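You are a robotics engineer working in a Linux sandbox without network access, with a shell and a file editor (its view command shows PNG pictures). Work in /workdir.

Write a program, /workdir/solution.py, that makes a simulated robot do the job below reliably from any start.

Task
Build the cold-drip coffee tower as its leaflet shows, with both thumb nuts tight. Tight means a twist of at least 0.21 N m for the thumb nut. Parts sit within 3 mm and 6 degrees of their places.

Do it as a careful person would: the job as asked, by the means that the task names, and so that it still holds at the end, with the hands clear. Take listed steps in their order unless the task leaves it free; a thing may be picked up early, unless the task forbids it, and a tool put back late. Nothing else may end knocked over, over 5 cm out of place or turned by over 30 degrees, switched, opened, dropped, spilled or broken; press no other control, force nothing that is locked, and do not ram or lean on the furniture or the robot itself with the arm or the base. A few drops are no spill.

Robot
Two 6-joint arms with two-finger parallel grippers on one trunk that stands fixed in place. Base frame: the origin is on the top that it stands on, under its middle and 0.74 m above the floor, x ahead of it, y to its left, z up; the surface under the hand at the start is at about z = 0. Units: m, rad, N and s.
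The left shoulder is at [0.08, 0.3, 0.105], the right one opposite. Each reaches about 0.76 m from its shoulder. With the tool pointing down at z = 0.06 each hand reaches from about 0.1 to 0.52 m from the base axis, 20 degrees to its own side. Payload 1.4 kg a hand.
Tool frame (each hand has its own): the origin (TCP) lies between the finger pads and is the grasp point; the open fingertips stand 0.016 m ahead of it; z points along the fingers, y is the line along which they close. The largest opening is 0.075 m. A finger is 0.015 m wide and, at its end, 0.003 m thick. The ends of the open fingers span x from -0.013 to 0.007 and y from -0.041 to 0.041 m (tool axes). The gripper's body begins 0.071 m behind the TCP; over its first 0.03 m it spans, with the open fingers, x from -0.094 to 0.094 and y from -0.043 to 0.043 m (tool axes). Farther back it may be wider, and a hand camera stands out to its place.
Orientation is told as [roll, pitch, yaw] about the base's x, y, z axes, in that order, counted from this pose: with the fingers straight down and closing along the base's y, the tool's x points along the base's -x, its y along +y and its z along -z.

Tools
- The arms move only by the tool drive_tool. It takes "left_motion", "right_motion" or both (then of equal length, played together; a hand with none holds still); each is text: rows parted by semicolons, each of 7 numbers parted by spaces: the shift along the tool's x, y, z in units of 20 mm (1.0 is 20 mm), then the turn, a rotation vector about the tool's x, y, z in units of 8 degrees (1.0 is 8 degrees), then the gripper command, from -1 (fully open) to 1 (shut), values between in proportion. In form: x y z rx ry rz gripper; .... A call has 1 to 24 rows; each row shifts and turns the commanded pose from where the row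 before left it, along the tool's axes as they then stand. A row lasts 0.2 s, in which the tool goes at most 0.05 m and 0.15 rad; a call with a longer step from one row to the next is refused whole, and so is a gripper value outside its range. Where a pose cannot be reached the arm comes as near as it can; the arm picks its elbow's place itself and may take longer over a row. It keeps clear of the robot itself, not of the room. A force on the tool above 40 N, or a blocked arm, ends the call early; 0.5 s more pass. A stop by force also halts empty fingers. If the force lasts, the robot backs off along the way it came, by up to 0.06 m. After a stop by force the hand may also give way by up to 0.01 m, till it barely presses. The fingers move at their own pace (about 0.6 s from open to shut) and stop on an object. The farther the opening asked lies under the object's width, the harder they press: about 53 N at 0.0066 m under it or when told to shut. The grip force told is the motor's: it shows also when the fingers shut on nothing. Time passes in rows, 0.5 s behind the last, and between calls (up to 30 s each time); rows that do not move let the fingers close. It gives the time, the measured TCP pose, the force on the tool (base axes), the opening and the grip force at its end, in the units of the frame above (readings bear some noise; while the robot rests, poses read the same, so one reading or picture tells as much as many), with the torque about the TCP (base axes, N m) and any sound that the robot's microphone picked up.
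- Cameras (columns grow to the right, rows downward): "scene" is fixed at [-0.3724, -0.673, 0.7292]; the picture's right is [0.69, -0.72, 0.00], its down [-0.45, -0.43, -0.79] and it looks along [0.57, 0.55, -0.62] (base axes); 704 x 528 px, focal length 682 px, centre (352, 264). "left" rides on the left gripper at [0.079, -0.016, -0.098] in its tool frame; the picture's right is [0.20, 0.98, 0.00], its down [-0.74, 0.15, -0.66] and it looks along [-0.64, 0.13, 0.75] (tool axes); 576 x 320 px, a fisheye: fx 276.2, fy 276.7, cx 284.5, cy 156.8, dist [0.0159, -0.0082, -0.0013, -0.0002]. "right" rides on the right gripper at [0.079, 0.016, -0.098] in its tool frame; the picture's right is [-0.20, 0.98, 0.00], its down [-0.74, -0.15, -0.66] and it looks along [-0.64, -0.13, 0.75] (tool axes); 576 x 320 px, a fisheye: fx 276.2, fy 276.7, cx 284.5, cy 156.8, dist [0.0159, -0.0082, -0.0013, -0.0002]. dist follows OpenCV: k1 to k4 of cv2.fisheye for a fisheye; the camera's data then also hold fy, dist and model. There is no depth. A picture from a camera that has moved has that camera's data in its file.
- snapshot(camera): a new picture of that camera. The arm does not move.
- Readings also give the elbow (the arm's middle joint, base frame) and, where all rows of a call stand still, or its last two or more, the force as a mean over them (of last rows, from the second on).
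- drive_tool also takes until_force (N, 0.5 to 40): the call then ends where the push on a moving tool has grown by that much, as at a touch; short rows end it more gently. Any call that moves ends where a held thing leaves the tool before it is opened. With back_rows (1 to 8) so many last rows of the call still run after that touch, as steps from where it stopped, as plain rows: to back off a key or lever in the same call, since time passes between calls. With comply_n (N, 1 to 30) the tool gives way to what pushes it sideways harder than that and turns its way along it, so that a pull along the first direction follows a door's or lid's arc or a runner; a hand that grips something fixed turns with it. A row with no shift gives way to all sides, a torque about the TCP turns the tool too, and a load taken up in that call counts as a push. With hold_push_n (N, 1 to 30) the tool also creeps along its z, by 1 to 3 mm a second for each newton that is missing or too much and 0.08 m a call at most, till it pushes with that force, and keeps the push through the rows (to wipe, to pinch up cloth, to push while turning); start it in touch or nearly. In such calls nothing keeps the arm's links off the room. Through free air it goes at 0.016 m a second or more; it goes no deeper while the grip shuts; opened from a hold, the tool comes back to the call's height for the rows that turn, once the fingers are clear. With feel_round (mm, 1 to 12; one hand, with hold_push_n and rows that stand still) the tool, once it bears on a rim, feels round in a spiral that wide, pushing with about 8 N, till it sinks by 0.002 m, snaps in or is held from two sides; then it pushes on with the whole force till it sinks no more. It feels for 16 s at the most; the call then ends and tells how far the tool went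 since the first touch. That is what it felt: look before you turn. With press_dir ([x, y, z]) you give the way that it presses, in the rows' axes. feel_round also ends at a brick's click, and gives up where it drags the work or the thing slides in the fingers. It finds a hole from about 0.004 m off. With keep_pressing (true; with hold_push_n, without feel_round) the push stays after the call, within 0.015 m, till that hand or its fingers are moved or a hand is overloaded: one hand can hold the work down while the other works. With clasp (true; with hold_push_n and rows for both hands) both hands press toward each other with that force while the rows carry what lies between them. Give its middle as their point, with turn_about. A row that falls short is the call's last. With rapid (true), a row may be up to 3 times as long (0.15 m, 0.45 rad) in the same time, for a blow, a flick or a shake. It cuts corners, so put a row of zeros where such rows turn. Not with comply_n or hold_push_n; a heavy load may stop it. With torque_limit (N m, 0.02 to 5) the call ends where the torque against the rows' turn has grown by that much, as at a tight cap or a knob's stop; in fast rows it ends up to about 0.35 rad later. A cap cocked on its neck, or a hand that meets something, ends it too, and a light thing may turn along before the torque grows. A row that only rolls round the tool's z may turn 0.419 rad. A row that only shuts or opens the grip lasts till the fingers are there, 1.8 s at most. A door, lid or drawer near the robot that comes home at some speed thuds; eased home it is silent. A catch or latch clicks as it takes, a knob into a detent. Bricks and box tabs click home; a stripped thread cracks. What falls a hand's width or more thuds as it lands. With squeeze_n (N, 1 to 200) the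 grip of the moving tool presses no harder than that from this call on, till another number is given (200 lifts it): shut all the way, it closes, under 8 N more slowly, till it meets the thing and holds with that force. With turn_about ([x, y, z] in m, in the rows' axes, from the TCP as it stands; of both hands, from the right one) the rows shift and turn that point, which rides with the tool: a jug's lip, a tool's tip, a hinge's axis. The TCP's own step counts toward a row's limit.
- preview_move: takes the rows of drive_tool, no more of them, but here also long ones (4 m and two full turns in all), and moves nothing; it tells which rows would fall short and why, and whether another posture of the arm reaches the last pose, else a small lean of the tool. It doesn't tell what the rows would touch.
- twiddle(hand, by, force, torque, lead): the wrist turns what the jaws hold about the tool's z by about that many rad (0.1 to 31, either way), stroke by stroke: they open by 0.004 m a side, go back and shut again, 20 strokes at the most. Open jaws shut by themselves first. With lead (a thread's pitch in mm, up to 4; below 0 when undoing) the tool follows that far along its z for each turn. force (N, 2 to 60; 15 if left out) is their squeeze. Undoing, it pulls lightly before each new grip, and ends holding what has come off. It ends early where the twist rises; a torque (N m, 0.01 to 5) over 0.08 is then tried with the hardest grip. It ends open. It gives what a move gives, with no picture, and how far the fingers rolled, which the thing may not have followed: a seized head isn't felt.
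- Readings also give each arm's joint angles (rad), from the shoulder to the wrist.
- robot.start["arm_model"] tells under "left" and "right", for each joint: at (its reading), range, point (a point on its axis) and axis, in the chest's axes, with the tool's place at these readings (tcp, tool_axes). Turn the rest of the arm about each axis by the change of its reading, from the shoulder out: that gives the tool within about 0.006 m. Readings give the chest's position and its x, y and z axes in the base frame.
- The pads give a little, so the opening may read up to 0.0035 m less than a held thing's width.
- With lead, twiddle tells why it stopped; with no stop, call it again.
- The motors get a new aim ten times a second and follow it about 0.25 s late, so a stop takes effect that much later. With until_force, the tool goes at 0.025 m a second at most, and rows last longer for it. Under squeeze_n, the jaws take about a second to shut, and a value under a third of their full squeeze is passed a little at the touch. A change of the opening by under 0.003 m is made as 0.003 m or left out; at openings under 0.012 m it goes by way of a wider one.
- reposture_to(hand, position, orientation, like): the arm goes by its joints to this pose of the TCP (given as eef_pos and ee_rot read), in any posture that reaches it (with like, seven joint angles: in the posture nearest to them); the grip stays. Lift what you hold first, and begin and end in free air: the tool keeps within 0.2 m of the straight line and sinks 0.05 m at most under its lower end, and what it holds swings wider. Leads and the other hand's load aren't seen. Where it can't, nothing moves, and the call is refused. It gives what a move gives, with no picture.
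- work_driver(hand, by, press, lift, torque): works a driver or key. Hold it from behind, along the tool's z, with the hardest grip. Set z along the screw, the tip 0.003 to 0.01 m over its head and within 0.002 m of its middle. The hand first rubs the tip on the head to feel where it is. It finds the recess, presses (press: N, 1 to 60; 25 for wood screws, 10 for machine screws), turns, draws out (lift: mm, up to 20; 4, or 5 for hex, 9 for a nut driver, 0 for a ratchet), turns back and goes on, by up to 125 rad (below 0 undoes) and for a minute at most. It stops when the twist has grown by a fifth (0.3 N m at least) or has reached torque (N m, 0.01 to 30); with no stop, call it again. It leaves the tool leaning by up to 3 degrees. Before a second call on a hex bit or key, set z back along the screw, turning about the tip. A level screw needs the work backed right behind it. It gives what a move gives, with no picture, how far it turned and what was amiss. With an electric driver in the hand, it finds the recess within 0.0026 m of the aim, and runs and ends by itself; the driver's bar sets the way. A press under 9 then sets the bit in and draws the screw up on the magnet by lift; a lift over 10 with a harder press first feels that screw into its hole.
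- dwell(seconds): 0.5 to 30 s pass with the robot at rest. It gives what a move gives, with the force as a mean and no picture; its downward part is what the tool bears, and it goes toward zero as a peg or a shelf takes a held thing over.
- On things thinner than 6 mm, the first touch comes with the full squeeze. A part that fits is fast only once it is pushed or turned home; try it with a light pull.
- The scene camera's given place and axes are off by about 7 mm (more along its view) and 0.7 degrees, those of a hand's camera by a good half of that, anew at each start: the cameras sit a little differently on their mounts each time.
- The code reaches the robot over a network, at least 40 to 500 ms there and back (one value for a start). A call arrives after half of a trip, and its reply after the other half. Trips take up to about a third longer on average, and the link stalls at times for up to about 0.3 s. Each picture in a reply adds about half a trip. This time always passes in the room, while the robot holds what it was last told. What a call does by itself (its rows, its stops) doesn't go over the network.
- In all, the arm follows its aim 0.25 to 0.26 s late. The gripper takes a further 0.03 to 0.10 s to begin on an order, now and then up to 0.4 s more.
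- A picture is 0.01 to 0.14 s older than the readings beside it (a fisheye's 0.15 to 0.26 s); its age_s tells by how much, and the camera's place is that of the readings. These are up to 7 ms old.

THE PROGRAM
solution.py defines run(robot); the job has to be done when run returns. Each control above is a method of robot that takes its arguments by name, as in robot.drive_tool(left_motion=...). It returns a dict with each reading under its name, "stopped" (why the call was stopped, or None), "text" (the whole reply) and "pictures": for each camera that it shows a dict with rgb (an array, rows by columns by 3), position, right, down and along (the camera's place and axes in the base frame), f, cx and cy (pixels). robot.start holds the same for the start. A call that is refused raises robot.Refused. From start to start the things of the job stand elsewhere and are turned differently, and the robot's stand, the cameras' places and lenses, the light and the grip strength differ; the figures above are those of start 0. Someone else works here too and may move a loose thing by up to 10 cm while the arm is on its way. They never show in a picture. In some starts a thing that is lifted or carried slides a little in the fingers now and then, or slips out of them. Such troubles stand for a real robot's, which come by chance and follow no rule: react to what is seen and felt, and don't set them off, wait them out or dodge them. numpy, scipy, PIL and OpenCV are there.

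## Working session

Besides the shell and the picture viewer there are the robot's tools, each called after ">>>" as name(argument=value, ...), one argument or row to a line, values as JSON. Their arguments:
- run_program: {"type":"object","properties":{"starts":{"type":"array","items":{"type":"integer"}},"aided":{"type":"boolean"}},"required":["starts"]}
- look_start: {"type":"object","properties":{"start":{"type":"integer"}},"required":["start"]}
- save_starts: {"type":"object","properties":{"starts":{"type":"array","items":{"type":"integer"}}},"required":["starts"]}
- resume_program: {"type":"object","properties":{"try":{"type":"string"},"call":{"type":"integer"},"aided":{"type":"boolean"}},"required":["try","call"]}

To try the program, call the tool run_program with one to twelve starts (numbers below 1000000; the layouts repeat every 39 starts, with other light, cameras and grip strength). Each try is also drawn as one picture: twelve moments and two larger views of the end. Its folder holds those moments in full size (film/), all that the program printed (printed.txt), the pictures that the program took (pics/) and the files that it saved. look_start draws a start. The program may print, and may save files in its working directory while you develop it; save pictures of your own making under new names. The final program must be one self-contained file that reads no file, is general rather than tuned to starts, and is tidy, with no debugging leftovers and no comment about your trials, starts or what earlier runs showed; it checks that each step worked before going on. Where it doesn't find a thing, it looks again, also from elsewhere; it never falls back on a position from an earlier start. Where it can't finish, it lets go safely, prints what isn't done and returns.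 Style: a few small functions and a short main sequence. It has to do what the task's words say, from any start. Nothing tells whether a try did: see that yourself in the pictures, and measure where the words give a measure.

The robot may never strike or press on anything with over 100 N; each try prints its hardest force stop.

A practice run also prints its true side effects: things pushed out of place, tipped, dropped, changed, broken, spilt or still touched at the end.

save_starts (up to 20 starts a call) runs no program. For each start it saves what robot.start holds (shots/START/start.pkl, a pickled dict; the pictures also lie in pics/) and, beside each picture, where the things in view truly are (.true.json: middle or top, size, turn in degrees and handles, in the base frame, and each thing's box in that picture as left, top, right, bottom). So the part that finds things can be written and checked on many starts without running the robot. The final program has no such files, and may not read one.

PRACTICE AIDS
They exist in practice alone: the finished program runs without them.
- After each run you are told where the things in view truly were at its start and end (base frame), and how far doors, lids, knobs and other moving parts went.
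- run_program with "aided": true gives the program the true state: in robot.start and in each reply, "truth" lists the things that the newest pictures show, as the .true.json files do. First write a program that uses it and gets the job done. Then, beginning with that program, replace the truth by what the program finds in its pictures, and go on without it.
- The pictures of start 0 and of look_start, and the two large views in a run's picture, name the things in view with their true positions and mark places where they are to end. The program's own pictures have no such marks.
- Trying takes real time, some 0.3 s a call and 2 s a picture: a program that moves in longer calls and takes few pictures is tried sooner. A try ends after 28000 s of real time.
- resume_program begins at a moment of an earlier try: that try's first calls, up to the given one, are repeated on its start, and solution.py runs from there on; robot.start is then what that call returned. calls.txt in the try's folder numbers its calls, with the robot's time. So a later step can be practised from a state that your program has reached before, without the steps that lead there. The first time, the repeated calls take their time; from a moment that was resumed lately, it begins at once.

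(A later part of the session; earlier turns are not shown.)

```bash
cd /workdir; cat src/g_find.py src/h_plan.py
```

```text
# ---------------------------------------------------------------- finding things

FIXTURES = ('board', 'leaflet')
# How a loose thing may rest: the tilts of its axis, and whether that tilt is free to change.
ATTITUDES = [([0], 0), ([.2, .4, .8], 1), ([np.pi / 2], 0), ([np.pi], 0), ([2.5], 1)]
POSTURES = {'board': 1, 'leaflet': 1, 'base': 2, 'shelf': 2, 'tube': 3, 'lid': 5}


class Votes:
    """For each cell of the space over the table, the share of the views that show each material there."""
    LOW, HIGH = np.array([0, -.7, -.016]), np.array([.68, .76, .104])

    def __init__(self, views, known, cell):
        self.cell, self.shape = cell, ((self.HIGH - self.LOW) / cell).round().astype(int)
        self.shares, depths = np.zeros((self.shape.prod(), len(TINTS)), np.uint8), []
        coarse = np.mgrid[2:320:4, 2:576:4][::-1].reshape(2, -1).T
        for view in views:
            depth = np.where(view.inside(coarse), view.cast(known + view.limbs, view.rays(coarse))[0], 0)
            depths.append(ndimage.minimum_filter(depth.reshape(80, 144), 3))
        for first in range(0, len(self.shares), 20000):
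            cells = self.places(np.arange(first, min(first + 20000, len(self.shares))))
            sums, counts = np.zeros((len(cells), len(TINTS)), int), np.zeros((len(cells), 1))
            for view, depth in zip(views, depths):
                column, row = view.pixels(cells).round().astype(int).T
                seen = np.flatnonzero((column >= 0) & (column < 576) & (row >= 0) & (row < 320))
                seen = seen[norm(cells[seen] - view.pose[:3, 3], axis=1) < depth[row[seen] // 4, column[seen] // 4]]
                sums[seen] += view.materials[row[seen], column[seen]]
                counts[seen] += 1
            self.shares[first:first + 20000] = sums / np.maximum(counts + .5, 2.5)

    def places(self, numbers):
        return np.transpose(np.unravel_index(numbers, self.shape)) * self.cell + self.LOW

    def mismatch(self, poses, points, colours, expected):
        """How little the votes around each pose follow those that a thing would get: 0 fully, 1 not at all."""
        cells = np.clip(((carry(poses, points) - self.LOW) / self.cell + .5).astype(int), 0, self.shape - 1)
        shares = self.shares[np.ravel_multi_index(np.moveaxis(cells, -1, 0), self.shape), colours] / 255
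        pattern = (expected - expected.mean()) / expected.std()
        return 1 - shares @ pattern / len(pattern) / np.hypot(shares.std(-1), .1)


@lru_cache(None)
def template(kind):
    """Points in and around a thing, counted from its middle, each with a colour and the votes that it would get."""
    thing, rng = Thing(kind, shift()), np.random.default_rng(0)
    points = thing.points[rng.integers(len(thing.points), size=9000)]
    points = points + rng.normal(0, {'board': (.06, .06, .004), 'leaflet': .04, 'base': .02}.get(kind, .012), points.shape)
    points = points[(points[:, 2] > -.012) & (points[:, 2] < .09)]
    shares = np.zeros((len(points), len(COLOURS) + 1))
    for heading, tilt in zip(np.arange(24) * 2.4, np.linspace(.3, 1.1, 24)):
        for_each = pointing(np.sin(heading) if kind == 'leaflet' else heading, tilt)[:3, 2]
        eye = thing.middle - for_each * (3 if kind == 'board' else .4)
        shares[np.arange(len(points)), thing.meet(eye, unit(points - eye))[1]] += 1 / 24
    weights = shares[:, :len(TINTS)].mean(0)
    colours = rng.choice(len(TINTS), len(points), p=unit(weights ** .35 * (weights > .08 * weights.max())) ** 2)
    expected = shares[np.arange(len(points)), colours]
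    chosen = rng.choice(len(points), 500, replace=False, p=unit(.3 + abs(expected - .4)) ** 2)
    return points[chosen] - thing.middle, colours[chosen], expected[chosen]


def distinct(poses, costs, count, gap):
    """The numbers of cheap poses that differ in place or in the way they point, with not too many in one place."""
    costs, chosen = costs.copy(), []
    while len(chosen) < count and costs.min() < np.inf:
        chosen.append(costs.argmin())
        turned, away = norm(poses[:, :3, 2:] - poses[chosen[-1], :3, 2:], axis=1).T * [[2], [1 / gap]]
        costs += np.where(np.hypot(turned, away) < 1, np.inf, (away < 4) * .6 / count)
    return chosen


def guesses(votes, kind, tilts, free, rng):
    """The likeliest poses of a kind of thing in one attitude, found by climbing from random ones."""
    thing, (points, colours, expected) = Thing(kind, shift()), template(kind)
    count, size, main = 6000, norm(points, axis=1).mean(), np.bincount(colours, expected).argmax()
    seeds = votes.places(np.flatnonzero(votes.shares[:, main] > 100))
    if not len(seeds):
        return []
    yaws, rolls = rng.uniform(-np.pi, np.pi, (2, count)) * (.02 if kind in FIXTURES else 1)
    poses = shift(*seeds[rng.integers(len(seeds), size=count)].T) @ spin(2, yaws) @ spin(1, rng.choice(tilts, count)) @ spin(2, rolls)
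    poses = poses @ shift(*-rng.choice(points[(colours == main) & (expected > .6)], count).T)
    lowest = poses[:, 2, 3] + (poses[:, 2, :3] @ (thing.points[::1 + len(thing.points) // 80] - thing.middle).T).min(1)
    poses[:, 2, 3] += rng.choice([0] if kind in FIXTURES else [0, .01, .01, .035], count) - lowest
    costs = np.concatenate([votes.mismatch(some, points[:200], colours[:200], expected[:200]) for some in np.split(poses, 12)])
    for keep, rounds, reach in (200, 14, .3), (50, 25, .15), (20, 40, .06):
        poses = poses[distinct(poses, costs, keep, .3 * size)]
        costs = votes.mismatch(poses, points, colours, expected)
        for _ in range(rounds):
            steps = rng.normal(0, reach, (len(poses), 6)) * (rng.random((len(poses), 6)) < .5)
            tried = nudge(steps * ([size, size, 0, 0, 0, .3] if kind in FIXTURES else [size, size, .02, free, free, 1]))
            tried[:, :3, :3], tried[:, :3, 3] = tried[:, :3, :3] @ poses[:, :3, :3], tried[:, :3, 3] + poses[:, :3, 3]
            new = votes.mismatch(tried, points, colours, expected)
            poses[new < costs], costs = tried[new < costs], np.minimum(new, costs)
    return [(costs[i], poses[i] @ shift(*-thing.middle)) for i in distinct(poses, costs, 7, .5 * size)]


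def showing(views, thing, scene):
    """The nearest views in which a thing is mostly in sight."""
    def share(view):
        points = carry(inv(view.pose) @ view.pose_of(thing), thing.points[::1 + len(thing.points) // 40])
        free = view.cast(scene + view.limbs, unit(points))[0] > norm(points, axis=1) - .01
        return (free & view.inside(view.pixels(carry(view.pose, points)))).mean()

    views = sorted(views, key=lambda view: norm(view.pose[:3, 3] - thing.centre))
    return list(islice((view for view in views if share(view) > (.2 if thing.kind in FIXTURES else .45)), 9))


def explained(views, thing, scene):
    """By how much area, on average over the views, a thing makes the pictures look more as they do."""
    gains = [0]
    for view in views:
        spots = view.pixels(carry(view.pose_of(thing), thing.points))
        low, high = np.clip([spots.min(0), spots.max(0) + 1], 0, [576, 320]).astype(int)
        stride = 1 + int(np.prod(high - low) ** .5 / 50)
        pixels = np.mgrid[low[0]:high[0]:stride, low[1]:high[1]:stride].reshape(2, -1).T
        rays = view.rays(pixels)
        (reach, _, colour), (behind, _, usual) = view.cast([thing], rays), view.cast(scene + view.limbs, rays)
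        shown = (reach < behind + .002) & view.inside(pixels)
        likely = np.c_[view.materials[pixels[shown, 1], pixels[shown, 0]] / 255, np.full(shown.sum(), .2)]
        rows = np.arange(len(likely))
        gains.append((likely[rows, colour[shown]] - likely[rows, usual[shown]]) @ (reach[shown] * stride / view.focal[0]) ** 2)
    return sum(gains) / (len(views) + .5)


def plausible(thing, scene):
    """1 for a thing that rests upright on others; less if it hovers, sinks into them or is upside down, and 0 inside them."""
    gap = min(other.distance(carry(thing.pose, thing.points)).min() for other in scene)
    return (.3 + .7 * np.exp(-(gap / .0045) ** 4)) * (.7 if thing.pose[2, 2] < -.2 else 1) * (gap > -.015)


class Guess:
    """A thing fitted alone to the views, starting from a pose, with a score for how well it accounts for them."""

    def __init__(self, kind, pose, views, scene, level=False):
        self.thing = thing = Thing(kind, pose)
        self.views, self.support = showing(views, thing, scene), 0
        spread = [8, 8, .1, .01, .01, 1.5] if kind in FIXTURES else [3, 3, .2, .05, .05, 5] if level else [3, 3, 3, 5, 5, 5]
        root = adjoint(shift(*thing.middle)) * np.multiply(spread, [MM] * 3 + [DEG] * 3)
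        if self.views:
            count, support, _ = fit(self.views, [thing], scene, [], root @ root.T, 4)[1][thing]
            self.support = support * count / (count + 20) * (1.12 if level else 1)
        self.rate(scene)

    def rate(self, scene):
        self.area = explained(self.views, self.thing, scene)
        self.score = self.support * self.area * plausible(self.thing, scene)


def levelled(thing, scene):
    """The pose of a nearly upright thing when it stands level on what is under its middle."""
    x, y, z = thing.centre
    heights = [z - other.meet(carry(inv(other.pose), np.array([[x, y, z]]))[0], -other.pose[2:3, :3])[0][0] for other in scene]
    return shift(x, y, max(0, *heights)) @ spin(2, np.arctan2(thing.pose[1, 0], thing.pose[0, 0])) @ shift(*-thing.middle * [1, 1, 0])


def flipped(thing):
    """A thing's pose with its bulkiest part the other way up."""
    bulk = shift(*max(thing.solids, key=lambda solid: len(solid.points)).ball[0])
    return thing.pose @ bulk @ spin(0, np.pi) @ inv(bulk)


def bore_shade(views, pose):
    """How much darker than its rim the upper mouth of a nut's bore shows; its outline is alike either way up."""
    rings = spin(2, np.arange(12) * np.pi / 6)[:, :3, 0] * np.array([.003, .006])[:, None, None] + [0, 0, .014 * (pose[2, 2] > 0)]
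    reds = [ndimage.map_coordinates(view.rgb[..., 0] + 8., view.pixels(carry(pose, np.vstack(rings))).T[::-1], order=1, mode='nearest')
            for view in views]
    return np.diff(np.log(reds).reshape(-1, 2, 12).mean((0, 2)))[0]


def polished(best, scene, rng):
    """The best of a guess and of fits that start near it."""
    kind, middle = best.thing.kind, shift(*best.thing.middle)
    tries, lean = {'board': (12, 0), 'leaflet': (12, 0), 'nut': (36, .6)}.get(kind, (7, .12))
    for _ in range(tries):
        if best.support > .72:
            break
        step = rng.normal(0, [.002, .002, .002, lean, lean, .05] if lean else [.015, .015, 0, 0, 0, .03])
        best = max(best, Guess(kind, best.thing.pose @ middle @ nudge(step) @ inv(middle), best.views, scene), key=lambda guess: guess.score)
    if best.thing.pose[2, 2] < (.8 if kind == 'nut' else -.2):
        best = max(best, Guess(kind, flipped(best.thing), best.views, scene), key=lambda guess: guess.score)
    if best.thing.pose[2, 2] > .85:
        best = max(best, Guess(kind, levelled(best.thing, scene), best.views, scene, True), key=lambda guess: guess.score)
    return best


def haunts(rig, thing):
    """Where a thing that has gone missing may be: where it was last seen, where it stood before, and in the tower."""
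    poses = [] if thing.rested is None else [thing.pose, thing.rested]
    for step in STEPS:
        if poses and step.kind == thing.kind and rig.one('base') in rig.things:
            poses += [rig.one('base').pose @ shift(step.x * MM, 0, z * MM) for z in range(int(step.seat), int(step.rim) + 7, 6)]
    return poses


def find(rig, views, kinds, need):
    """Looks in the views for the lost things of some kinds; tells whether any showed with the needed support."""
    for view in views:
        view.locate()
    scene, wanted, count = rig.things + rig.fixed, [thing for thing in rig.lost if thing.kind in kinds], len(rig.lost)
    cell = .008 if all(thing.kind in ('base', *FIXTURES) for thing in wanted) else .0045
    votes = Votes(views, [thing for thing in scene if thing.kind not in ('table', 'board')], cell)
    options = [Guess(thing.kind, pose, views, scene) for thing in wanted for pose in haunts(rig, thing)]
    for kind in sorted({thing.kind for thing in wanted}):
        found = [guess for attitude in ATTITUDES[:POSTURES.get(kind, 4)] for guess in guesses(votes, kind, *attitude, rig.rng)]
        options += [Guess(kind, pose, views, scene) for cost, pose in found if cost < min(cost for cost, _ in found) + .27]
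    while options:
        best = max(options, key=lambda guess: guess.score)
        options.remove(best)
        best = polished(best, scene, rig.rng) if best.support > .17 and best.score > 0 else best
        rig.guesses = getattr(rig, 'guesses', []) + [best]  # DEV
        if best.support > need and best.score > 0:
            thing = next(thing for thing in rig.lost if thing.kind == best.thing.kind)
            either = best.thing.pose @ spin(2, np.array([0, np.pi]))
            thing.local = thing.rested = max(either, key=lambda pose: np.trace(inv(thing.pose) @ pose))
            thing.unclear = best.support < .52 or thing.pose[2, 2] < -.2 or thing.kind == 'nut'
            best.thing = thing  # DEV
            rig.lost.remove(thing)
            rig.doubt(thing, (8, 8, .1, .01, .01, 1)) if thing.kind in FIXTURES else rig.loosen(thing, 1.5)
            scene = rig.things + rig.fixed
            options = [guess for guess in options if any(guess.thing.kind == other.kind for other in rig.lost)]
            for guess in options:
                if norm(guess.thing.centre - thing.centre) < .2:
                    guess.rate(scene)
    return len(rig.lost) < count


# ---------------------------------------------------------------- planning

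# The leaflet's steps. In mm on the base: where a part goes, the height at which it rests, the height at
# which it begins to fit closely, and how far it may slide home by itself; then the part that centres it.
Step = namedtuple('Step', 'kind x seat rim drop within')
STEPS = [Step('carafe', 0, 25, 28, 0, None),
         Step('tube', -75, 25, 219, 45, None), Step('tube', 75, 25, 219, 45, None),
         Step('shelf', 0, 105, 219, 30, None),
         Step('grounds', 0, 99, 115, 0, None), Step('strainer', 0, 119.5, 153, 12, 'grounds'),
         Step('tube', -75, 115, 219, 20, None), Step('tube', 75, 115, 219, 20, None),
         Step('shelf', 0, 195, 219, 0, None),
         Step('nut', -75, 213, 219, 0, None), Step('nut', 75, 213, 219, 0, None),
         Step('flask', 0, 184.5, 194.5, 0, None), Step('lid', 0, 256, 263, 0, 'flask')]
# Ways to hold round parts, the best first. In mm: their width, the point of the fingers that meets their axis, and its heights.
HOLDS = {'carafe': [(58, 0, (36, 50, 20))], 'tube': [(18, 6, (65, 71)), (18, 12, (65,))], 'grounds': [(52, 0, (36, 44, 24))],
         'strainer': [(43.4, 7, (37, 42, 15))], 'flask': [(58, 0, (48, 62, 34))], 'lid': [(18, 9, (24, 27)), (58, 10, (11, 16))],
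         'nut': [(27.6, 10, (10, 11.5, 13, 4, 1))]}
UP = np.array([0, 0, 1.])


class Seat(Thing):
    """A part as it would rest on the base or on the board."""

    def __init__(self, kind, holder, local, rim=0., drop=0.):
        super().__init__(kind, local)
        self.holder, self.rim, self.drop = holder, rim, drop

    def above(self, height):
        """The shift that raises a pose square off the holder."""
        return shift(*self.holder.pose[:3, 2] * height)


def off_axis(rig, thing):
    """The x and y of a thing on the base."""
    return (inv(rig.one('base').pose) @ thing.pose)[:2, 3]


def seat_of(rig, step):
    x, y = off_axis(rig, rig.one(step.within)) / 2 if step.within else (step.x * MM, 0)
    return Seat(step.kind, rig.one('base'), shift(x, y, step.seat * MM), (step.rim - step.seat) * MM, step.drop * MM)


def free_seats(rig, thing, attitudes):
    """Places on the board with room all round, where a part can rest in one of some attitudes."""
    board, seats = rig.one('board'), []
    others = [other for other in rig.things if other not in (thing, board)] + [Thing('board', board.pose, board.solids[2:])]
    for x, y, yaw, which in rig.rng.uniform([-.15, -.41, -np.pi, 0], [.15, .41, np.pi, len(attitudes)], (3000, 4)):
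        local = shift(x, y) @ spin(2, yaw) @ attitudes[int(which)] @ shift(*-thing.middle)
        points = carry(local, thing.points)
        seat = Seat(thing.kind, board, shift(z=.01 - points[:, 2].min()) @ local)
        points = carry(seat.pose, thing.points[::3]) if (abs(points[:, :2]) < [.158, .42]).all() else None
        if points is not None and min(other.distance(points).min() for other in others) > .025:
            seats.append(seat)
            if len(seats) == 40:
                break
    return seats


def attitudes(kind):
    """The ways in which a part rests safely: the flask only lying, flat parts only upright."""
    return [spin(1, np.pi / 2)] if kind == 'flask' else [shift()] + [spin(1, np.pi / 2)] * (kind not in ('shelf', 'lid'))


def grasps(kind):
    """Tool poses in a part's own frame, with their costs, for each width between the fingers."""
    if kind == 'shelf':
        arms = [(x, 0, heading) for x in (46, 57) for heading in (0, np.pi)]
        ring = [(28.7 * np.cos(a), 28.7 * np.sin(a), a + side * np.pi / 2) for a in np.arange(50, 131, 10) * DEG for side in (-1, 1)]
        sets = [(28, 10, (10, 12), arms, 0), (16, 10, (10, 12), ring, 1)]
    else:
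        sets = [(*hold, [(0, 0, 0)], 6 * rank) for rank, hold in enumerate(HOLDS[kind])]
    for width, depth, heights, spots, cost in sets:
        options = [(shift(x * MM, y * MM, z * MM) @ pointing(heading, tilt * DEG) @ shift(MM, 0, -depth * MM),
                    cost + abs(z / heights[0] - 1) * 3 + (tilt / 70) ** 2 + np.clip(-tilt / 15, 0, 3))
                   for x, y, heading in spots for z in heights for tilt in [*range(-100, 101, 5), *range(110, 151, 5), *range(-150, -109, 5)]]
        yield width * MM, *map(np.array, zip(*options))


def turns(kind):
    """The turns about its axis that leave a part as it is."""
    return spin(2, np.arange(0, 360, 180 if kind == 'shelf' else 10) * DEG)


def spread(width):
    """The opening that clears a part."""
    return min(OPEN, width + (.013 if width < .017 else .02))


def backed(poses, distance):
    """Tool poses drawn back and up."""
    return shift(*np.moveaxis(distance * unit(UP - poses[..., :3, 2]), -1, 0)) @ poses


def tighter(space, poses, ease):
    """Lowers the ease of each way, which is 0 where it is blocked, to what these tool poses on it leave."""
    ease, open_ = ease.copy(), ease > 0
    q = solve(space.arm.stand, poses[open_])
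    ease[open_] = np.minimum(ease[open_], np.maximum(np.minimum(space(q) / .003, (space.arm.slack(q) - .035) / .08), 0))
    return ease


def strain(ease):
    return np.where(ease > 0, 3 * np.exp(-ease), np.inf)


def pick_costs(space, tools, lift=.035):
    """What it costs to come to each tool pose, and to lift a part from there."""
    ease = np.full(tools.shape[:-2], 9.)
    for poses in tools, backed(tools, .02), backed(tools, .05), shift(z=lift) @ tools:
        ease = tighter(space, poses, ease)
    return strain(ease)


def put_costs(space, tools, seat):
    """What it costs to lower a part to each tool pose at its seat, and how far above it to let go."""
    ease, best, drop = np.full(tools.shape[:-2], 9.), np.full(tools.shape[:-2], np.inf), np.zeros(tools.shape[:-2])
    top = seat.rim + .02
    for height in np.r_[np.linspace(top, seat.drop, 2 + int(top / .035))[:-1], np.linspace(seat.drop, 0, 1 + int(seat.drop / .0059))]:
        poses = seat.above(height) @ tools
        ease = tighter(space, poses, ease)
        if height <= seat.drop:
            cost = strain(tighter(space, backed(poses, .045), tighter(space, backed(poses, .02), ease))) + height / .012
            best, drop = np.minimum(best, cost), np.where(cost < best, height, drop)
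    return best, drop


def lone_space(rig, arm, *openings, skip=()):
    """The room of an empty hand while the other arm is parked."""
    other = rig.other(arm)
    things = [thing for thing in rig.things if thing is not arm.held and thing not in skip]
    return Space(arm, things + [rig.mast] + other.things(mirrored(other, PARK), SHUT), openings, caution=rig.caution)


Grasp = namedtuple('Grasp', 'cost arm thing pose width')


def best_grasps(rig, things, seat, skip=()):
    """For each of the things, the cheapest way to take it such that it can be put in the seat; cheapest first."""
    best = {thing: Grasp(np.inf, None, thing, None, None) for thing in things}
    near = [thing for thing in things if norm(thing.centre - seat.centre) < .06]
    for arm in rig.arms:
        for width, poses, costs in grasps(seat.kind):
            turned = turns(seat.kind)[:, None] @ poses
            costs = costs + put_costs(lone_space(rig, arm, width, spread(width), skip=[*skip, *near]), seat.pose @ turned, seat)[0].min(0)
            turned, costs = turned[:, costs < np.inf], costs[costs < np.inf]
            for thing in things if len(costs) else ():
                total = costs + pick_costs(lone_space(rig, arm, spread(width), skip=skip), thing.pose @ turned)
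                total += rig.rng.uniform(0, rig.setbacks, total.shape)
                index = np.unravel_index(total.argmin(), total.shape)
                if total[index] < best[thing].cost:
                    best[thing] = Grasp(total[index], arm, thing, turned[index], width)
    return sorted(best.values(), key=lambda grasp: grasp.cost)


def detour(rig, things, seat):
    """For a part that cannot go straight to its seat: a grasp, and a place to set it down and take it anew.

    A part that is upside down is turned over as far as a hand can lean.
    """
    thing = things[rig.rng.integers(len(things))]
    lean, halfway = np.arccos(np.clip(thing.pose[2, 2], -1, 1)), (thing.centre + seat.centre) / 2
    for limit in 12, 12, 30, 30, np.inf:
        onward = best_grasps(rig, free_seats(rig, thing, [spin(1, lean - 80 * DEG)] if lean > 2.2 else attitudes(thing.kind)), seat, [thing])
        onward.sort(key=lambda grasp: 2 * min(grasp.cost, 30) + norm(grasp.thing.centre - halfway) / .1)
        for stopover in [grasp.thing for grasp in onward if grasp.cost <= limit]:
            grasp = best_grasps(rig, [thing], stopover)[0]
            if grasp.cost < np.inf:
                return grasp, stopover
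    rig.lose(thing)
    raise Trouble('no way to take the %s' % seat.kind)


def vantage(rig, arm, points, keep_clear=(), across=UP, slope=.45):
    """Joint angles from which an arm's camera has a good view of some points, best at right angles to a line."""
    count, rng, middle = 20000, rig.rng, np.mean(points, 0)
    sight = unit(np.c_[rng.uniform(-.85, .85, count), rng.uniform(-.42, .15, count), np.ones(count)])
    reach = rng.uniform(.12, .42, count)
    tools = shift(*middle) @ pointing(rng.uniform(-np.pi, np.pi, count), rng.uniform(-.9, 1.1, count)) @ spin(0, rng.normal(0, .35, count))
    tools = tools @ shift(*-carry(arm.camera, sight * reach[:, None]).T)
    q, cameras = solve(arm.stand, tools), tools @ arm.camera
    seen, lines = carry(inv(cameras), np.array(points)), unit(middle - cameras[:, :3, 3])
    cost = reach / .06 + ((lines[:, 2] + slope) / .27) ** 2 + np.nan_to_num(abs(q - arm.q).max(1))
    cost += 7 * (unit(lines[:, :2]) @ unit(across[:2])) ** 2
    cost += 3 * (abs(seen[..., :2]) > seen[..., 2:] * [1.2, .5]).any(-1).sum(1)
    order, space = np.argsort(cost), rig.space(arm, more=keep_clear)
    order = order[arm.slack(q[order]) > .06]
    order = np.array(list(islice((i for some in np.array_split(order, 60) for i in some[space(q[some]) > .012]), 50)))
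    screens = [thing for thing in rig.things if thing.kind not in FIXTURES] + rig.other(arm).things()
    for i in order:
        eye, own = cameras[i, :3, 3], Thing('hand', tools[i], hand(arm.side, 4))
        rays = np.vstack([point + np.outer(np.linspace(.03, norm(eye - point) - .025, 30), unit(eye - point)) for point in points])
        gaps = np.min([thing.distance(rays) for thing in screens + [own]], 0).reshape(len(points), -1).min(1)
        cost[i] += 5 * np.clip(1 - gaps / .008, 0, 1).sum()
    return q[order[cost[order].argmin()]] if len(order) else mirrored(arm, PARK)
```

```bash
cd /workdir; cat src/i_work.py src/j_nuts.py
```

```text
# ---------------------------------------------------------------- taking and putting

# Doubts in mm and degrees: of a part in the fingers, in the tool's axes, and of the tower after a touch.
GRIPPED, SLIPPED, JOGGED = (1.5, .3, 1.5, .5, 2, .5), (1.5, .1, 1.5, .2, 2, .2), (1.5, 1.5, .2, .4, .4, .8)
# Where a part is offered to its seat, one try after the other: in mm along the holding camera's view, and across it.
TRIES = [(0, 0), (0, 0), (2, 0), (-2, 0), (0, 2), (0, -2), (4, 0), (-4, 0)]


def park(rig, arm):
    """Takes an arm out of the way; the other one first, if that blocks it."""
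    try:
        rig.travel(arm, mirrored(arm, PARK), None if arm.held else SHUT)
    except Trouble:
        for each in rig.other(arm), arm:
            rig.travel(each, mirrored(each, PARK), None if each.held else SHUT)


def confirm(rig, *needed):
    """Makes sure that the last pictures showed the needed things, and missed none of the loose ones."""
    for thing in rig.things:
        count, support = rig.support[thing]
        if count > 50 and support < .29 if thing in needed else thing.missed > 14 and not thing.holder and thing.kind not in FIXTURES:
            rig.lose(thing)
            raise Trouble('the %s is not where it was' % thing.kind)


def track(rig, thing, pivot, *arms):
    """Looks at a part that may have slid up or down, or swung about the y axis of a pivot."""
    def catch(views):
        scene = [each for each in rig.things + rig.fixed if each is not thing]
        best = Guess(thing.kind, thing.pose, views, scene)
        if best.views and best.support < .42:
            swings = pivot @ spin(1, np.array([0, -.2, .2, -.4, .4])) @ inv(pivot) @ thing.pose
            tries = [Guess(thing.kind, shift(z=z) @ pose, views, scene) for z in np.arange(-.042, .03, .007) for pose in swings]
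            tries = [guess for guess in tries if guess.support > best.support + .08 and guess.area > .8 * best.area]
            best = max([best] + tries, key=lambda guess: guess.support)
        if best.support > .3 and abs(carry(best.thing.pose, thing.points) - carry(thing.pose, thing.points))[:, 2].mean() > .003:
            thing.local = thing.local @ inv(thing.pose) @ best.thing.pose
            rig.loosen(thing, 1.5, fresh=True)

    rig.look(*arms, first=catch)


def inspect(rig, thing):
    """Settles the pose of a part that was not seen clearly, with close pictures from several sides."""
    arm, views = rig.arms[int(thing.centre[1] < 0)], []
    for heading in np.arange(4) * np.pi / 4:
        with suppress(Trouble):
            park(rig, rig.other(arm))
            rig.travel(arm, vantage(rig, arm, [thing.centre], across=spin(2, heading)[:3, 0], slope=.7), SHUT)
            views.append(rig.snap(arm))
            rig.absorb(views[-1:])
    for view in views:
        view.locate()
    scene = [each for each in rig.things + rig.fixed if each is not thing]
    best = polished(Guess(thing.kind, thing.pose, views, scene), scene, rig.rng)
    if best.support < .3:
        rig.lose(thing)
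        raise Trouble('the %s is not where it was' % thing.kind)
    thing.local, thing.unclear = best.thing.pose, False
    if thing.kind == 'nut' and abs(thing.pose[2, 2]) > .8:
        thing.local = max(thing.pose, flipped(thing), key=lambda pose: bore_shade(views, pose) + .15 * pose[2, 2])
    rig.loosen(thing, 1, fresh=True)


def gripping(arm):
    return abs(arm.width + .001 - arm.grasp.width) < .004


def feel(rig, arm):
    """Makes sure that a held part is still between the fingers."""
    if not gripping(arm):
        thing = arm.held
        rig.lose(thing)
        raise Trouble('the %s is not between the fingers' % thing.kind)


def watch(rig, arm, *others):
    """Measures how a part sits in the fingers; gives how far it has slid since it was taken."""
    feel(rig, arm)
    rig.doubt(arm.held, SLIPPED, inv(arm.held.local))
    track(rig, arm.held, arm.pose, arm, *others)
    step = step_of(arm.held.local @ arm.grasp.pose)
    return np.hypot(norm(step[:3]), .03 * norm(step[3:]))


def fitting(kind):
    """The points of a part, in its own frame, that have to meet the tower exactly."""
    return np.array([[-.075, 0, 0], [.075, 0, 0]] if kind == 'shelf' else [[0, 0, .01 * (kind == 'flask')]])


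def threaded(rig, thing):
    x, y, z = carry(inv(rig.one('base').pose) @ thing.pose, fitting(thing.kind)).T
    return ((np.hypot(abs(x) - .075, y) < .005) & (z < .215)).any()


def reach(rig, grasp, opening):
    """Brings the open fingers round a part, looking again on the way; gives its pose in them once they are shut."""
    _, arm, thing, pose, _ = grasp
    park(rig, rig.other(arm))
    high = solve(arm.stand, backed(thing.pose @ pose, .11))
    if rig.space(arm, [opening])(high) > .012:
        rig.travel(arm, high, opening)
        rig.look(arm)
        confirm(rig)
    rig.travel(arm, solve(arm.stand, backed(thing.pose @ pose, .05)), opening)
    rig.loosen(thing, 1)
    for distance, tolerance in (.04, .002), (0, .001):
        rig.look(arm)
        confirm(rig, thing)
        goal = backed(thing.pose @ pose, distance)
        rig.slide(arm, goal, pace=.6)
        rig.creep(arm, goal, [goal[:3, 3]], tolerance)
    if norm((arm.pose - goal)[:3, 3]) > .005:
        raise Trouble('the hand does not get to the %s' % thing.kind)
    rig.look(arm)
    confirm(rig, thing)
    return nudge(step_of(inv(arm.pose) @ thing.pose @ pose) * [1, 0, 1, 0, 1, 0]) @ inv(pose)


def take(rig, grasp):
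    """Grips a part and, unless it is on a rod, lifts it and makes sure that it is well held."""
    arm, thing, gripped = grasp.arm, grasp.thing, reach(rig, grasp, spread(grasp.width))
    rig.grip(arm, 0, squeeze_n=200)
    thing.rested, arm.held, arm.grasp, thing.holder, thing.local = thing.pose, thing, grasp, arm, gripped
    rig.doubt(thing, GRIPPED, inv(thing.local), fresh=True)
    feel(rig, arm)
    if not threaded(rig, thing):
        rig.slide(arm, shift(z=.035) @ arm.pose, pace=.6, free=False)
    if watch(rig, arm) > .009 or rig.support[thing][1] < .3:
        with suppress(Stopped):
            rig.slide(arm, thing.rested @ inv(gripped), pace=.5, free=False, until_force=12)
        release(rig, arm, thing.rested)
        raise Trouble('the %s slid in the fingers' % thing.kind)


def release(rig, arm, pose):
    """Opens the fingers, draws them back and looks whether the part has come to rest in this pose."""
    thing, pivot = arm.held, arm.pose
    rig.grip(arm, spread(arm.grasp.width))
    arm.held, thing.holder, thing.local, thing.missed = None, None, pose, 0
    rig.loosen(thing, 1.2, fresh=True)
    rig.doubt(rig.one('base'), JOGGED)
    rig.retreat(arm, .045)
    track(rig, thing, pivot, *rig.arms)
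    confirm(rig, thing)


def way_down(rig, arm, seat):
    """The cost of putting the held part in a seat, the best turn about its axis, and how far above it to let go."""
    spins, width = turns(seat.kind), arm.grasp.width
    costs, drops = put_costs(lone_space(rig, arm, width, spread(width)), seat.pose @ spins @ inv(arm.held.local), seat)
    return costs.min(), spins[costs.argmin()], drops[costs.argmin()]


def set_down(rig, arm, seats=()):
    """Puts the held part on the board: in one of some seats, or else wherever there is room."""
    thing, as_held = arm.held, nudge(step_of(arm.held.pose) * [0, 0, 0, 1, 1, 1])
    for ways in attitudes(thing.kind)[:1], attitudes(thing.kind), [as_held]:
        seats = [*seats, *sorted(free_seats(rig, thing, ways), key=lambda seat: norm(seat.centre - thing.centre))]
    for seat in seats:
        cost, turn, _ = way_down(rig, arm, seat)
        if cost < np.inf:
            park(rig, rig.other(arm))
            rig.travel(arm, solve(arm.stand, seat.above(.02) @ seat.pose @ turn @ inv(thing.local)))
            watch(rig, arm)
            rig.slide(arm, seat.above(-.001) @ seat.pose @ turn @ inv(thing.local), pace=.4, free=False)
            return release(rig, arm, seat.pose @ turn)
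    raise Trouble('no place to set the %s down' % thing.kind)


def enter(rig, arm, seat, turn, drop):
    """Lines the held part up over its seat, with the other camera watching; tells whether it went in."""
    thing, watcher, base, spots = arm.held, rig.other(arm), seat.holder, fitting(seat.kind)
    entry, aside = max(seat.rim - .011, drop), shift()

    def part(height):
        return aside @ seat.above(height) @ seat.pose @ turn

    def tool(height):
        return part(height) @ inv(thing.local)

    def miss():
        off = carry(inv(part(entry)) @ thing.pose, spots) - spots
        return norm(off[:, :2], axis=1).max(), off[:, 2].max()

    sweep = [tool(seat.rim + .02), tool(seat.rim), tool((seat.rim + drop) / 2), tool(drop), backed(tool(drop), .045)]
    sweep = [each for q in solve(arm.stand, np.array(sweep)) if np.isfinite(q).all() for each in arm.things(q, OPEN)]
    rig.travel(arm, solve(arm.stand, tool(seat.rim + .02)))
    sight = thing.centre - (arm.pose @ arm.camera)[:3, 3]
    facing = spin(2, np.arctan2(sight[1], sight[0]))[:2, :2]
    for offset in TRIES:
        aside = shift(*facing @ offset * MM)
        rig.travel(watcher, vantage(rig, watcher, carry(part(seat.rim), spots), sweep, sight))
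        sight = thing.centre - (watcher.pose @ watcher.camera)[:3, 3]
        if watch(rig, arm, watcher) > .016 or rig.support[thing][1] < .25:
            return False
        confirm(rig, base)
        rig.slide(arm, tool(seat.rim + .005), pace=.5)
        for tolerance in .001, .0007:
            rig.creep(arm, tool(seat.rim + .003), carry(part(seat.rim + .003), spots), tolerance)
            rig.look(arm, watcher)
        rig.creep(arm, tool(seat.rim + .003), carry(part(seat.rim + .003), spots), .0018)
        rig.slide(arm, tool(entry - (.005 if seat.kind == 'nut' else .001)), pace=.3, free=False)
        rig.doubt(base, JOGGED)
        watch(rig, arm, watcher)
        beside, above = miss()
        if beside < .003 and above < max(.3 * (seat.rim - entry), .0015):
            thing.local = inv(arm.pose) @ inv(aside) @ thing.pose
            return True
        rig.slide(arm, seat.above(seat.rim + .012 - entry - above) @ arm.pose, pace=.5, free=False)
        rig.doubt(base, JOGGED)
    return False


def put(rig, arm, seat):
    """Puts the held part in its seat in the tower, or back on the board if it does not go in."""
    thing = arm.held
    cost, turn, drop = way_down(rig, arm, seat)
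    if threaded(rig, thing):
        turn = max(turns(seat.kind), key=lambda turn: np.trace(inv(thing.pose) @ seat.pose @ turn))
    elif cost == np.inf or not enter(rig, arm, seat, turn, drop):
        set_down(rig, arm)
        raise Trouble('the %s did not go in' % thing.kind)
    low = seat.above(max(drop, .001)) @ seat.pose @ turn
    if (inv(low) @ thing.pose)[2, 3] > .002:
        rig.slide(arm, low @ inv(thing.local), pace=.8, free=False)
        rig.doubt(seat.holder, JOGGED)
        watch(rig, arm, rig.other(arm))
        if not threaded(rig, thing):
            rig.creep(arm, low @ inv(thing.local), [low[:3, 3]], .0008)
    release(rig, arm, seat.pose @ turn)


def sits(thing, seat, play=.002):
    """Whether a part is in a seat; a nut may be anywhere on the thread."""
    local = inv(seat.pose) @ thing.pose
    x, y, z = (carry(local, fitting(seat.kind)) - fitting(seat.kind) * np.sign(local[0, 0]) ** [1, 0, 0]).T
    return thing.kind == seat.kind and np.hypot(x, y).max() < play + .0006 and local[2, 2] > np.cos(5 * DEG) and (
        -.0095 < z[0] < .003 if seat.kind == 'nut' else abs(z).max() < play)


def mount(rig, step):
    """Makes one try at getting a part into its seat; gives the part if it is there."""
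    seat = seat_of(rig, step)
    parts = [thing for thing in rig.things if thing.kind == step.kind and thing.holder is not seat.holder]
    if not any(arm.held for arm in rig.arms) and not any(sits(thing, seat) for thing in parts):
        parts = [thing for thing in parts if threaded(rig, thing)] or parts
        for thing in parts:
            if thing.unclear:
                inspect(rig, thing)
        grasp = best_grasps(rig, parts, seat)[0]
        if grasp.cost == np.inf:
            grasp, stopover = detour(rig, parts, seat)
            take(rig, grasp)
            return set_down(rig, grasp.arm, [stopover])
        take(rig, grasp)
    for arm in rig.arms:
        if arm.held:
            put(rig, arm, seat)
    for thing in parts:
        if sits(thing, seat):
            rig.fasten(thing, seat.holder)
            return thing
    raise Trouble('the %s does not sit right' % step.kind)


# ---------------------------------------------------------------- the thumb nuts

NUT, PITCH, SEATED = .0276, .00125, .205
# The twist as read includes up to 0.17 N m of the joints' friction: readings for a nut that is seated, tight, and more than tight.
SNUG, ENOUGH, PLENTY = .25, .4, .5
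CLOCK = spin(2, -np.arange(0, 360, 5) * DEG)


def longest(good):
    """The length and start of the longest unbroken run in a cycle."""
    return max((np.argmin(np.r_[np.roll(good, -i), False]), i) for i in range(len(good)))


def on_rod(nut, height=None):
    """The frame of a nut on its rod, square with the base."""
    return nut.holder.pose @ shift(.075 * np.sign(nut.local[0, 3]), 0, height or nut.local[2, 3])


def sweep(rig, nut):
    """For a long clockwise stroke round a nut: its angle, the arm and its first tool pose in the nut's frame.

    The hands cannot point straight down at that height, so they lean and swing round the rod.
    The less they lean, the better their cameras see the nut.
    """
    options = []
    for arm in rig.arms:
        space = lone_space(rig, arm, NUT, NUT + .014, skip=[nut])
        for tilt in range(35, 70, 5):
            tools, ease = CLOCK @ shift(z=.0135) @ pointing(0, tilt * DEG) @ shift(MM, 0, -.01), np.full(len(CLOCK), 9.)
            for poses in on_rod(nut) @ tools, on_rod(nut, SEATED + .002) @ tools, backed(on_rod(nut) @ tools, .025):
                ease = tighter(space, poses, ease)
            length, start = longest(ease > .5)
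            merit = (length - 1) * (1 - (tilt / 70 - .4) ** 2) * rig.rng.uniform(1, 1 + rig.setbacks / 3)
            options.append((merit, (length - 1) * 5 * DEG, arm, tools[start]))
    return max(options, key=lambda option: option[0])[1:]


def twist_on(arm, nut):
    return arm.torque[2] + np.cross((arm.pose - on_rod(nut))[:3, 3], arm.force)[2]


def twirl(rig, arm, nut, path):
    """Turns a nut quickly; gives its twist up to SNUG, which it has also if it has worked out of the fingers."""
    rig.follow(arm, path, pace=1.25, free=False)
    return min(twist_on(arm, nut), SNUG) if arm.width > .02 else SNUG


def wring(rig, arm, nut, path):
    """Turns a nut slowly, till the twist is plenty or grows no more; gives its peak."""
    aims, twists = arm.aims(paced(path, .3)), [0]
    for i in range(0, len(aims), 4):
        rig.drive({arm: aims[i:i + 4]})
        twists.append(twist_on(arm, nut))
        if twists[-1] > PLENTY or twists[-2] > max(ENOUGH, twists[-1] - .03):
            break
    rig.relax()
    rig.twists = twists  # DEV
    return max(twists)


def stroke(rig, arm, nut, angle, firm):
    """Grips a nut, turns it and lets go; gives the twist. A firm stroke presses the tower down meanwhile."""
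    rig.grip(arm, 0, squeeze_n=200 if firm else 15)
    if abs(arm.width + .0015 - NUT) > .004:
        raise Trouble('the nut is not between the fingers')
    axis, before, angles = on_rod(nut), arm.pose, np.linspace(0, min(angle, 1.2) if firm else angle, 40)
    sink = PITCH * angles / (2 * np.pi) + firm * np.minimum(.02 * angles, .004)
    path, twist = arm.within_reach(solve(arm.stand, axis @ shift(z=-sink) @ spin(2, -angles) @ inv(axis) @ before)), SNUG
    with suppress(Stopped):
        twist = (wring if firm else twirl)(rig, arm, nut, path)
    turned = -step_of(inv(axis) @ arm.pose @ inv(before) @ axis)[5]
    rig.turned = turned  # DEV
    rig.grip(arm, NUT + .014)
    nut.local = shift(z=-PITCH * turned / (2 * np.pi)) @ nut.local
    rig.doubt(nut, (.05, .05, .15, .1, .1, .1))
    rig.doubt(nut.holder, np.multiply(JOGGED, 1 + firm))
    rig.look(arm)
    return twist


def screw(rig, nut):
    """Runs a nut down its thread with a light grip, then turns it firmly till two strokes have found it tight."""
    angle, arm, start = sweep(rig, nut)
    if angle < 15 * DEG:
        raise Trouble('no room to turn the nut')
    park(rig, rig.other(arm))
    rig.travel(arm, solve(arm.stand, backed(on_rod(nut) @ start, .025)), NUT + .014)
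    rig.look(arm)
    twists, free_turn = [0], (nut.local[2, 3] - SEATED) / PITCH * 2 * np.pi
    for turned in np.arange(0, 1.2 * free_turn + 20, angle):
        rig.slide(arm, on_rod(nut) @ start, pace=1.25)
        rig.look(arm)
        confirm(rig, nut.holder)
        rig.creep(arm, on_rod(nut) @ start, [(on_rod(nut) @ start)[:3, 3]], .0012)
        firm = nut.local[2, 3] < SEATED + .0013 or turned > 1.1 * free_turn or twists[-1] >= SNUG
        twists.append(stroke(rig, arm, nut, angle, firm))
        if min(twists[-2:]) > ENOUGH or min(twists[-4:]) > ENOUGH - .05:
            rig.retreat(arm, .025)
            return nut
    raise Trouble('the nut does not get tight')
```

```bash
cd /workdir; cat src/y_job.py src/z_run.py; cat mk.sh
```

```text
# ---------------------------------------------------------------- the job

def look_around(rig):
    """Pictures from all round by each empty hand, from other places each time."""
    views = []
    for arm in rig.arms:
        if not arm.held:
            park(rig, rig.other(arm))
            for q in mirrored(arm, SURVEY + rig.rng.normal(0, .12, SURVEY.shape)):
                if rig.space(arm, [SHUT])(q) > .02:
                    rig.travel(arm, q, SHUT)
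                    views.append(rig.snap(arm))
            park(rig, arm)
    return views


def search(rig, views):
    """Looks in the views for the things whose places are not known, the large ones first."""
    if rig.things:
        rig.absorb(views)
        for thing in list(rig.things):
            if rig.support[thing][0] > 60 and rig.support[thing][1] < .3 and not thing.holder and thing.kind not in FIXTURES:
                rig.lose(thing)
    for kinds, needs in (['board'], [.1]), (['leaflet', 'base'], [.48, .3]), (SHAPES, [.48, .36]):
        for need in needs:
            if any(thing.kind in kinds for thing in rig.lost) and find(rig, views, kinds, need):
                rig.absorb(views, 6)


def take_stock(rig):
    """Calibrates the arms and the cameras' colours, and finds the things on the table."""
    views = rig.survey()
    rig.covariance = 4 * calibrate(rig.arms, views)
    for arm in rig.arms:
        arm.gains = balance([view for view in views if view.arm is arm])
    rig.lost = [Thing(kind, shift()) for kind in ['board', 'leaflet', 'base'] + [step.kind for step in STEPS]]
    search(rig, views)


def back_off(rig, arm):
    """Opens an empty hand and draws it away from whatever is near."""
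    if arm.opening < SHUT:
        rig.grip(arm, min(arm.width + .016, OPEN))
    here, there = rig.space(arm)(solve(arm.stand, np.array([arm.pose, backed(arm.pose, .04)])))
    if here < .005 or there > .005 and arm.opening > SHUT:
        rig.retreat(arm, .04)


def recover(rig):
    """Gets the hands clear after a setback, and looks for whatever has gone missing."""
    for arm in rig.arms:
        if arm.held and not gripping(arm):
            rig.lose(arm.held)
        if not arm.held:
            back_off(rig, arm)
    if rig.lost:
        search(rig, look_around(rig))
    if rig.lost:
        raise Trouble('the %s is not in sight' % rig.lost[0].kind)


def persist(rig, action, subject):
    """Repeats an action till it gives a result."""
    for rig.setbacks in range(14):
        try:
            if rig.setbacks or rig.lost:
                recover(rig)
            result = action(rig, subject)
            if result:
                return result
        except (Trouble, ValueError) as trouble:
            print('Setback at the %s: %s.' % (subject.kind, trouble))
    raise Trouble('too many setbacks at the %s' % subject.kind)


def review(rig, parts):
    """Looks the tower over with both hands."""
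    base = rig.one('base')
    for part in parts.values():
        rig.loosen(part, .5)
        part.missed = 0
    for height in .22, .1:
        for arm in rig.arms:
            park(rig, rig.other(arm))
            rig.travel(arm, vantage(rig, arm, carry(base.pose, np.array([[-.075, 0, height], [.075, 0, height]])), across=base.pose[:3, 0]), SHUT)
            rig.look(arm)


def centre(rig, vessel, insert):
    """Shifts a vessel in its seat, so that it and the part that rests in it share their play about the tower's axis."""
    options = []
    for arm in rig.arms:
        for width, poses, costs in grasps(vessel.kind):
            turned = turns(vessel.kind)[:, None] @ poses
            total = costs + pick_costs(lone_space(rig, arm, width + .012, skip=[vessel]), vessel.pose @ turned, 0)
            options.append(Grasp(total.min(), arm, vessel, turned.reshape(-1, 4, 4)[total.argmin()], width))
    cost, arm, _, _, width = grasp = min(options, key=lambda grasp: grasp.cost)
    if cost == np.inf:
        raise Trouble('no way to take the %s' % vessel.kind)
    gripped, base = reach(rig, grasp, width + .012), rig.one('base').pose
    goal = base @ shift(*-(off_axis(rig, vessel) + off_axis(rig, insert)) / 2, .0015) @ inv(base) @ vessel.pose @ inv(gripped)
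    rig.grip(arm, 0, squeeze_n=15)
    rig.creep(arm, goal, [goal[:3, 3]], .0005)
    rig.grip(arm, width + .012)
    rig.retreat(arm, .045)
    rig.doubt(rig.one('base'), JOGGED)
    for part in vessel, insert:
        rig.doubt(part, (1.5, 1.5, .1, .1, .1, .1))
    rig.look(arm)


def finish(rig, parts):
    """Centres the parts that have crept aside while the tower shook; gives the steps whose parts are not in place."""
    review(rig, parts)
    for step in [step for step in STEPS if step.within] * 3:
        if .0022 < norm(off_axis(rig, parts[step])) < .006:
            try:
                centre(rig, rig.one(step.within), parts[step])
            except Trouble as trouble:
                print('Setback at the %s: %s.' % (step.within, trouble))
                for arm in rig.arms:
                    back_off(rig, arm)
            review(rig, parts)
    return [step for step, part in parts.items() if part.missed > 14 or not sits(part, seat_of(rig, step._replace(within=None)), .0024)]


def withdraw(rig, arm):
    """Lets go of any part where it cannot fall, and takes the arm out of the way."""
    try:
        if arm.held and not threaded(rig, arm.held):
            set_down(rig, arm)
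        arm.held = None
        back_off(rig, arm)
        park(rig, arm)
    except Trouble as trouble:
        print('The %s arm stays where it is: %s.' % (arm.name, trouble))


def run(robot):
    rig, parts = Rig(robot), {}
    try:
        take_stock(rig)
        for step in STEPS:
            part = persist(rig, mount, step)
            parts[step] = persist(rig, screw, part) if step.kind == 'nut' else part
        undone = finish(rig, parts)
    except Trouble as trouble:
        print('Giving up: %s.' % trouble)
        undone = STEPS[len(parts):]
    for arm in rig.arms:
        withdraw(rig, arm)
    print('Not done: %s.' % ', '.join(step.kind for step in undone) if undone else 'The tower is built.')
#!/bin/sh
# mk.sh [experiment] : builds solution.py
cd /workdir
if [ -n "$1" ]; then cat src/[a-z]_*.py dev/log.py dev/$1.py > solution.py; else cat src/[a-z]_*.py | grep -v '# DEV' > solution.py; fi
```

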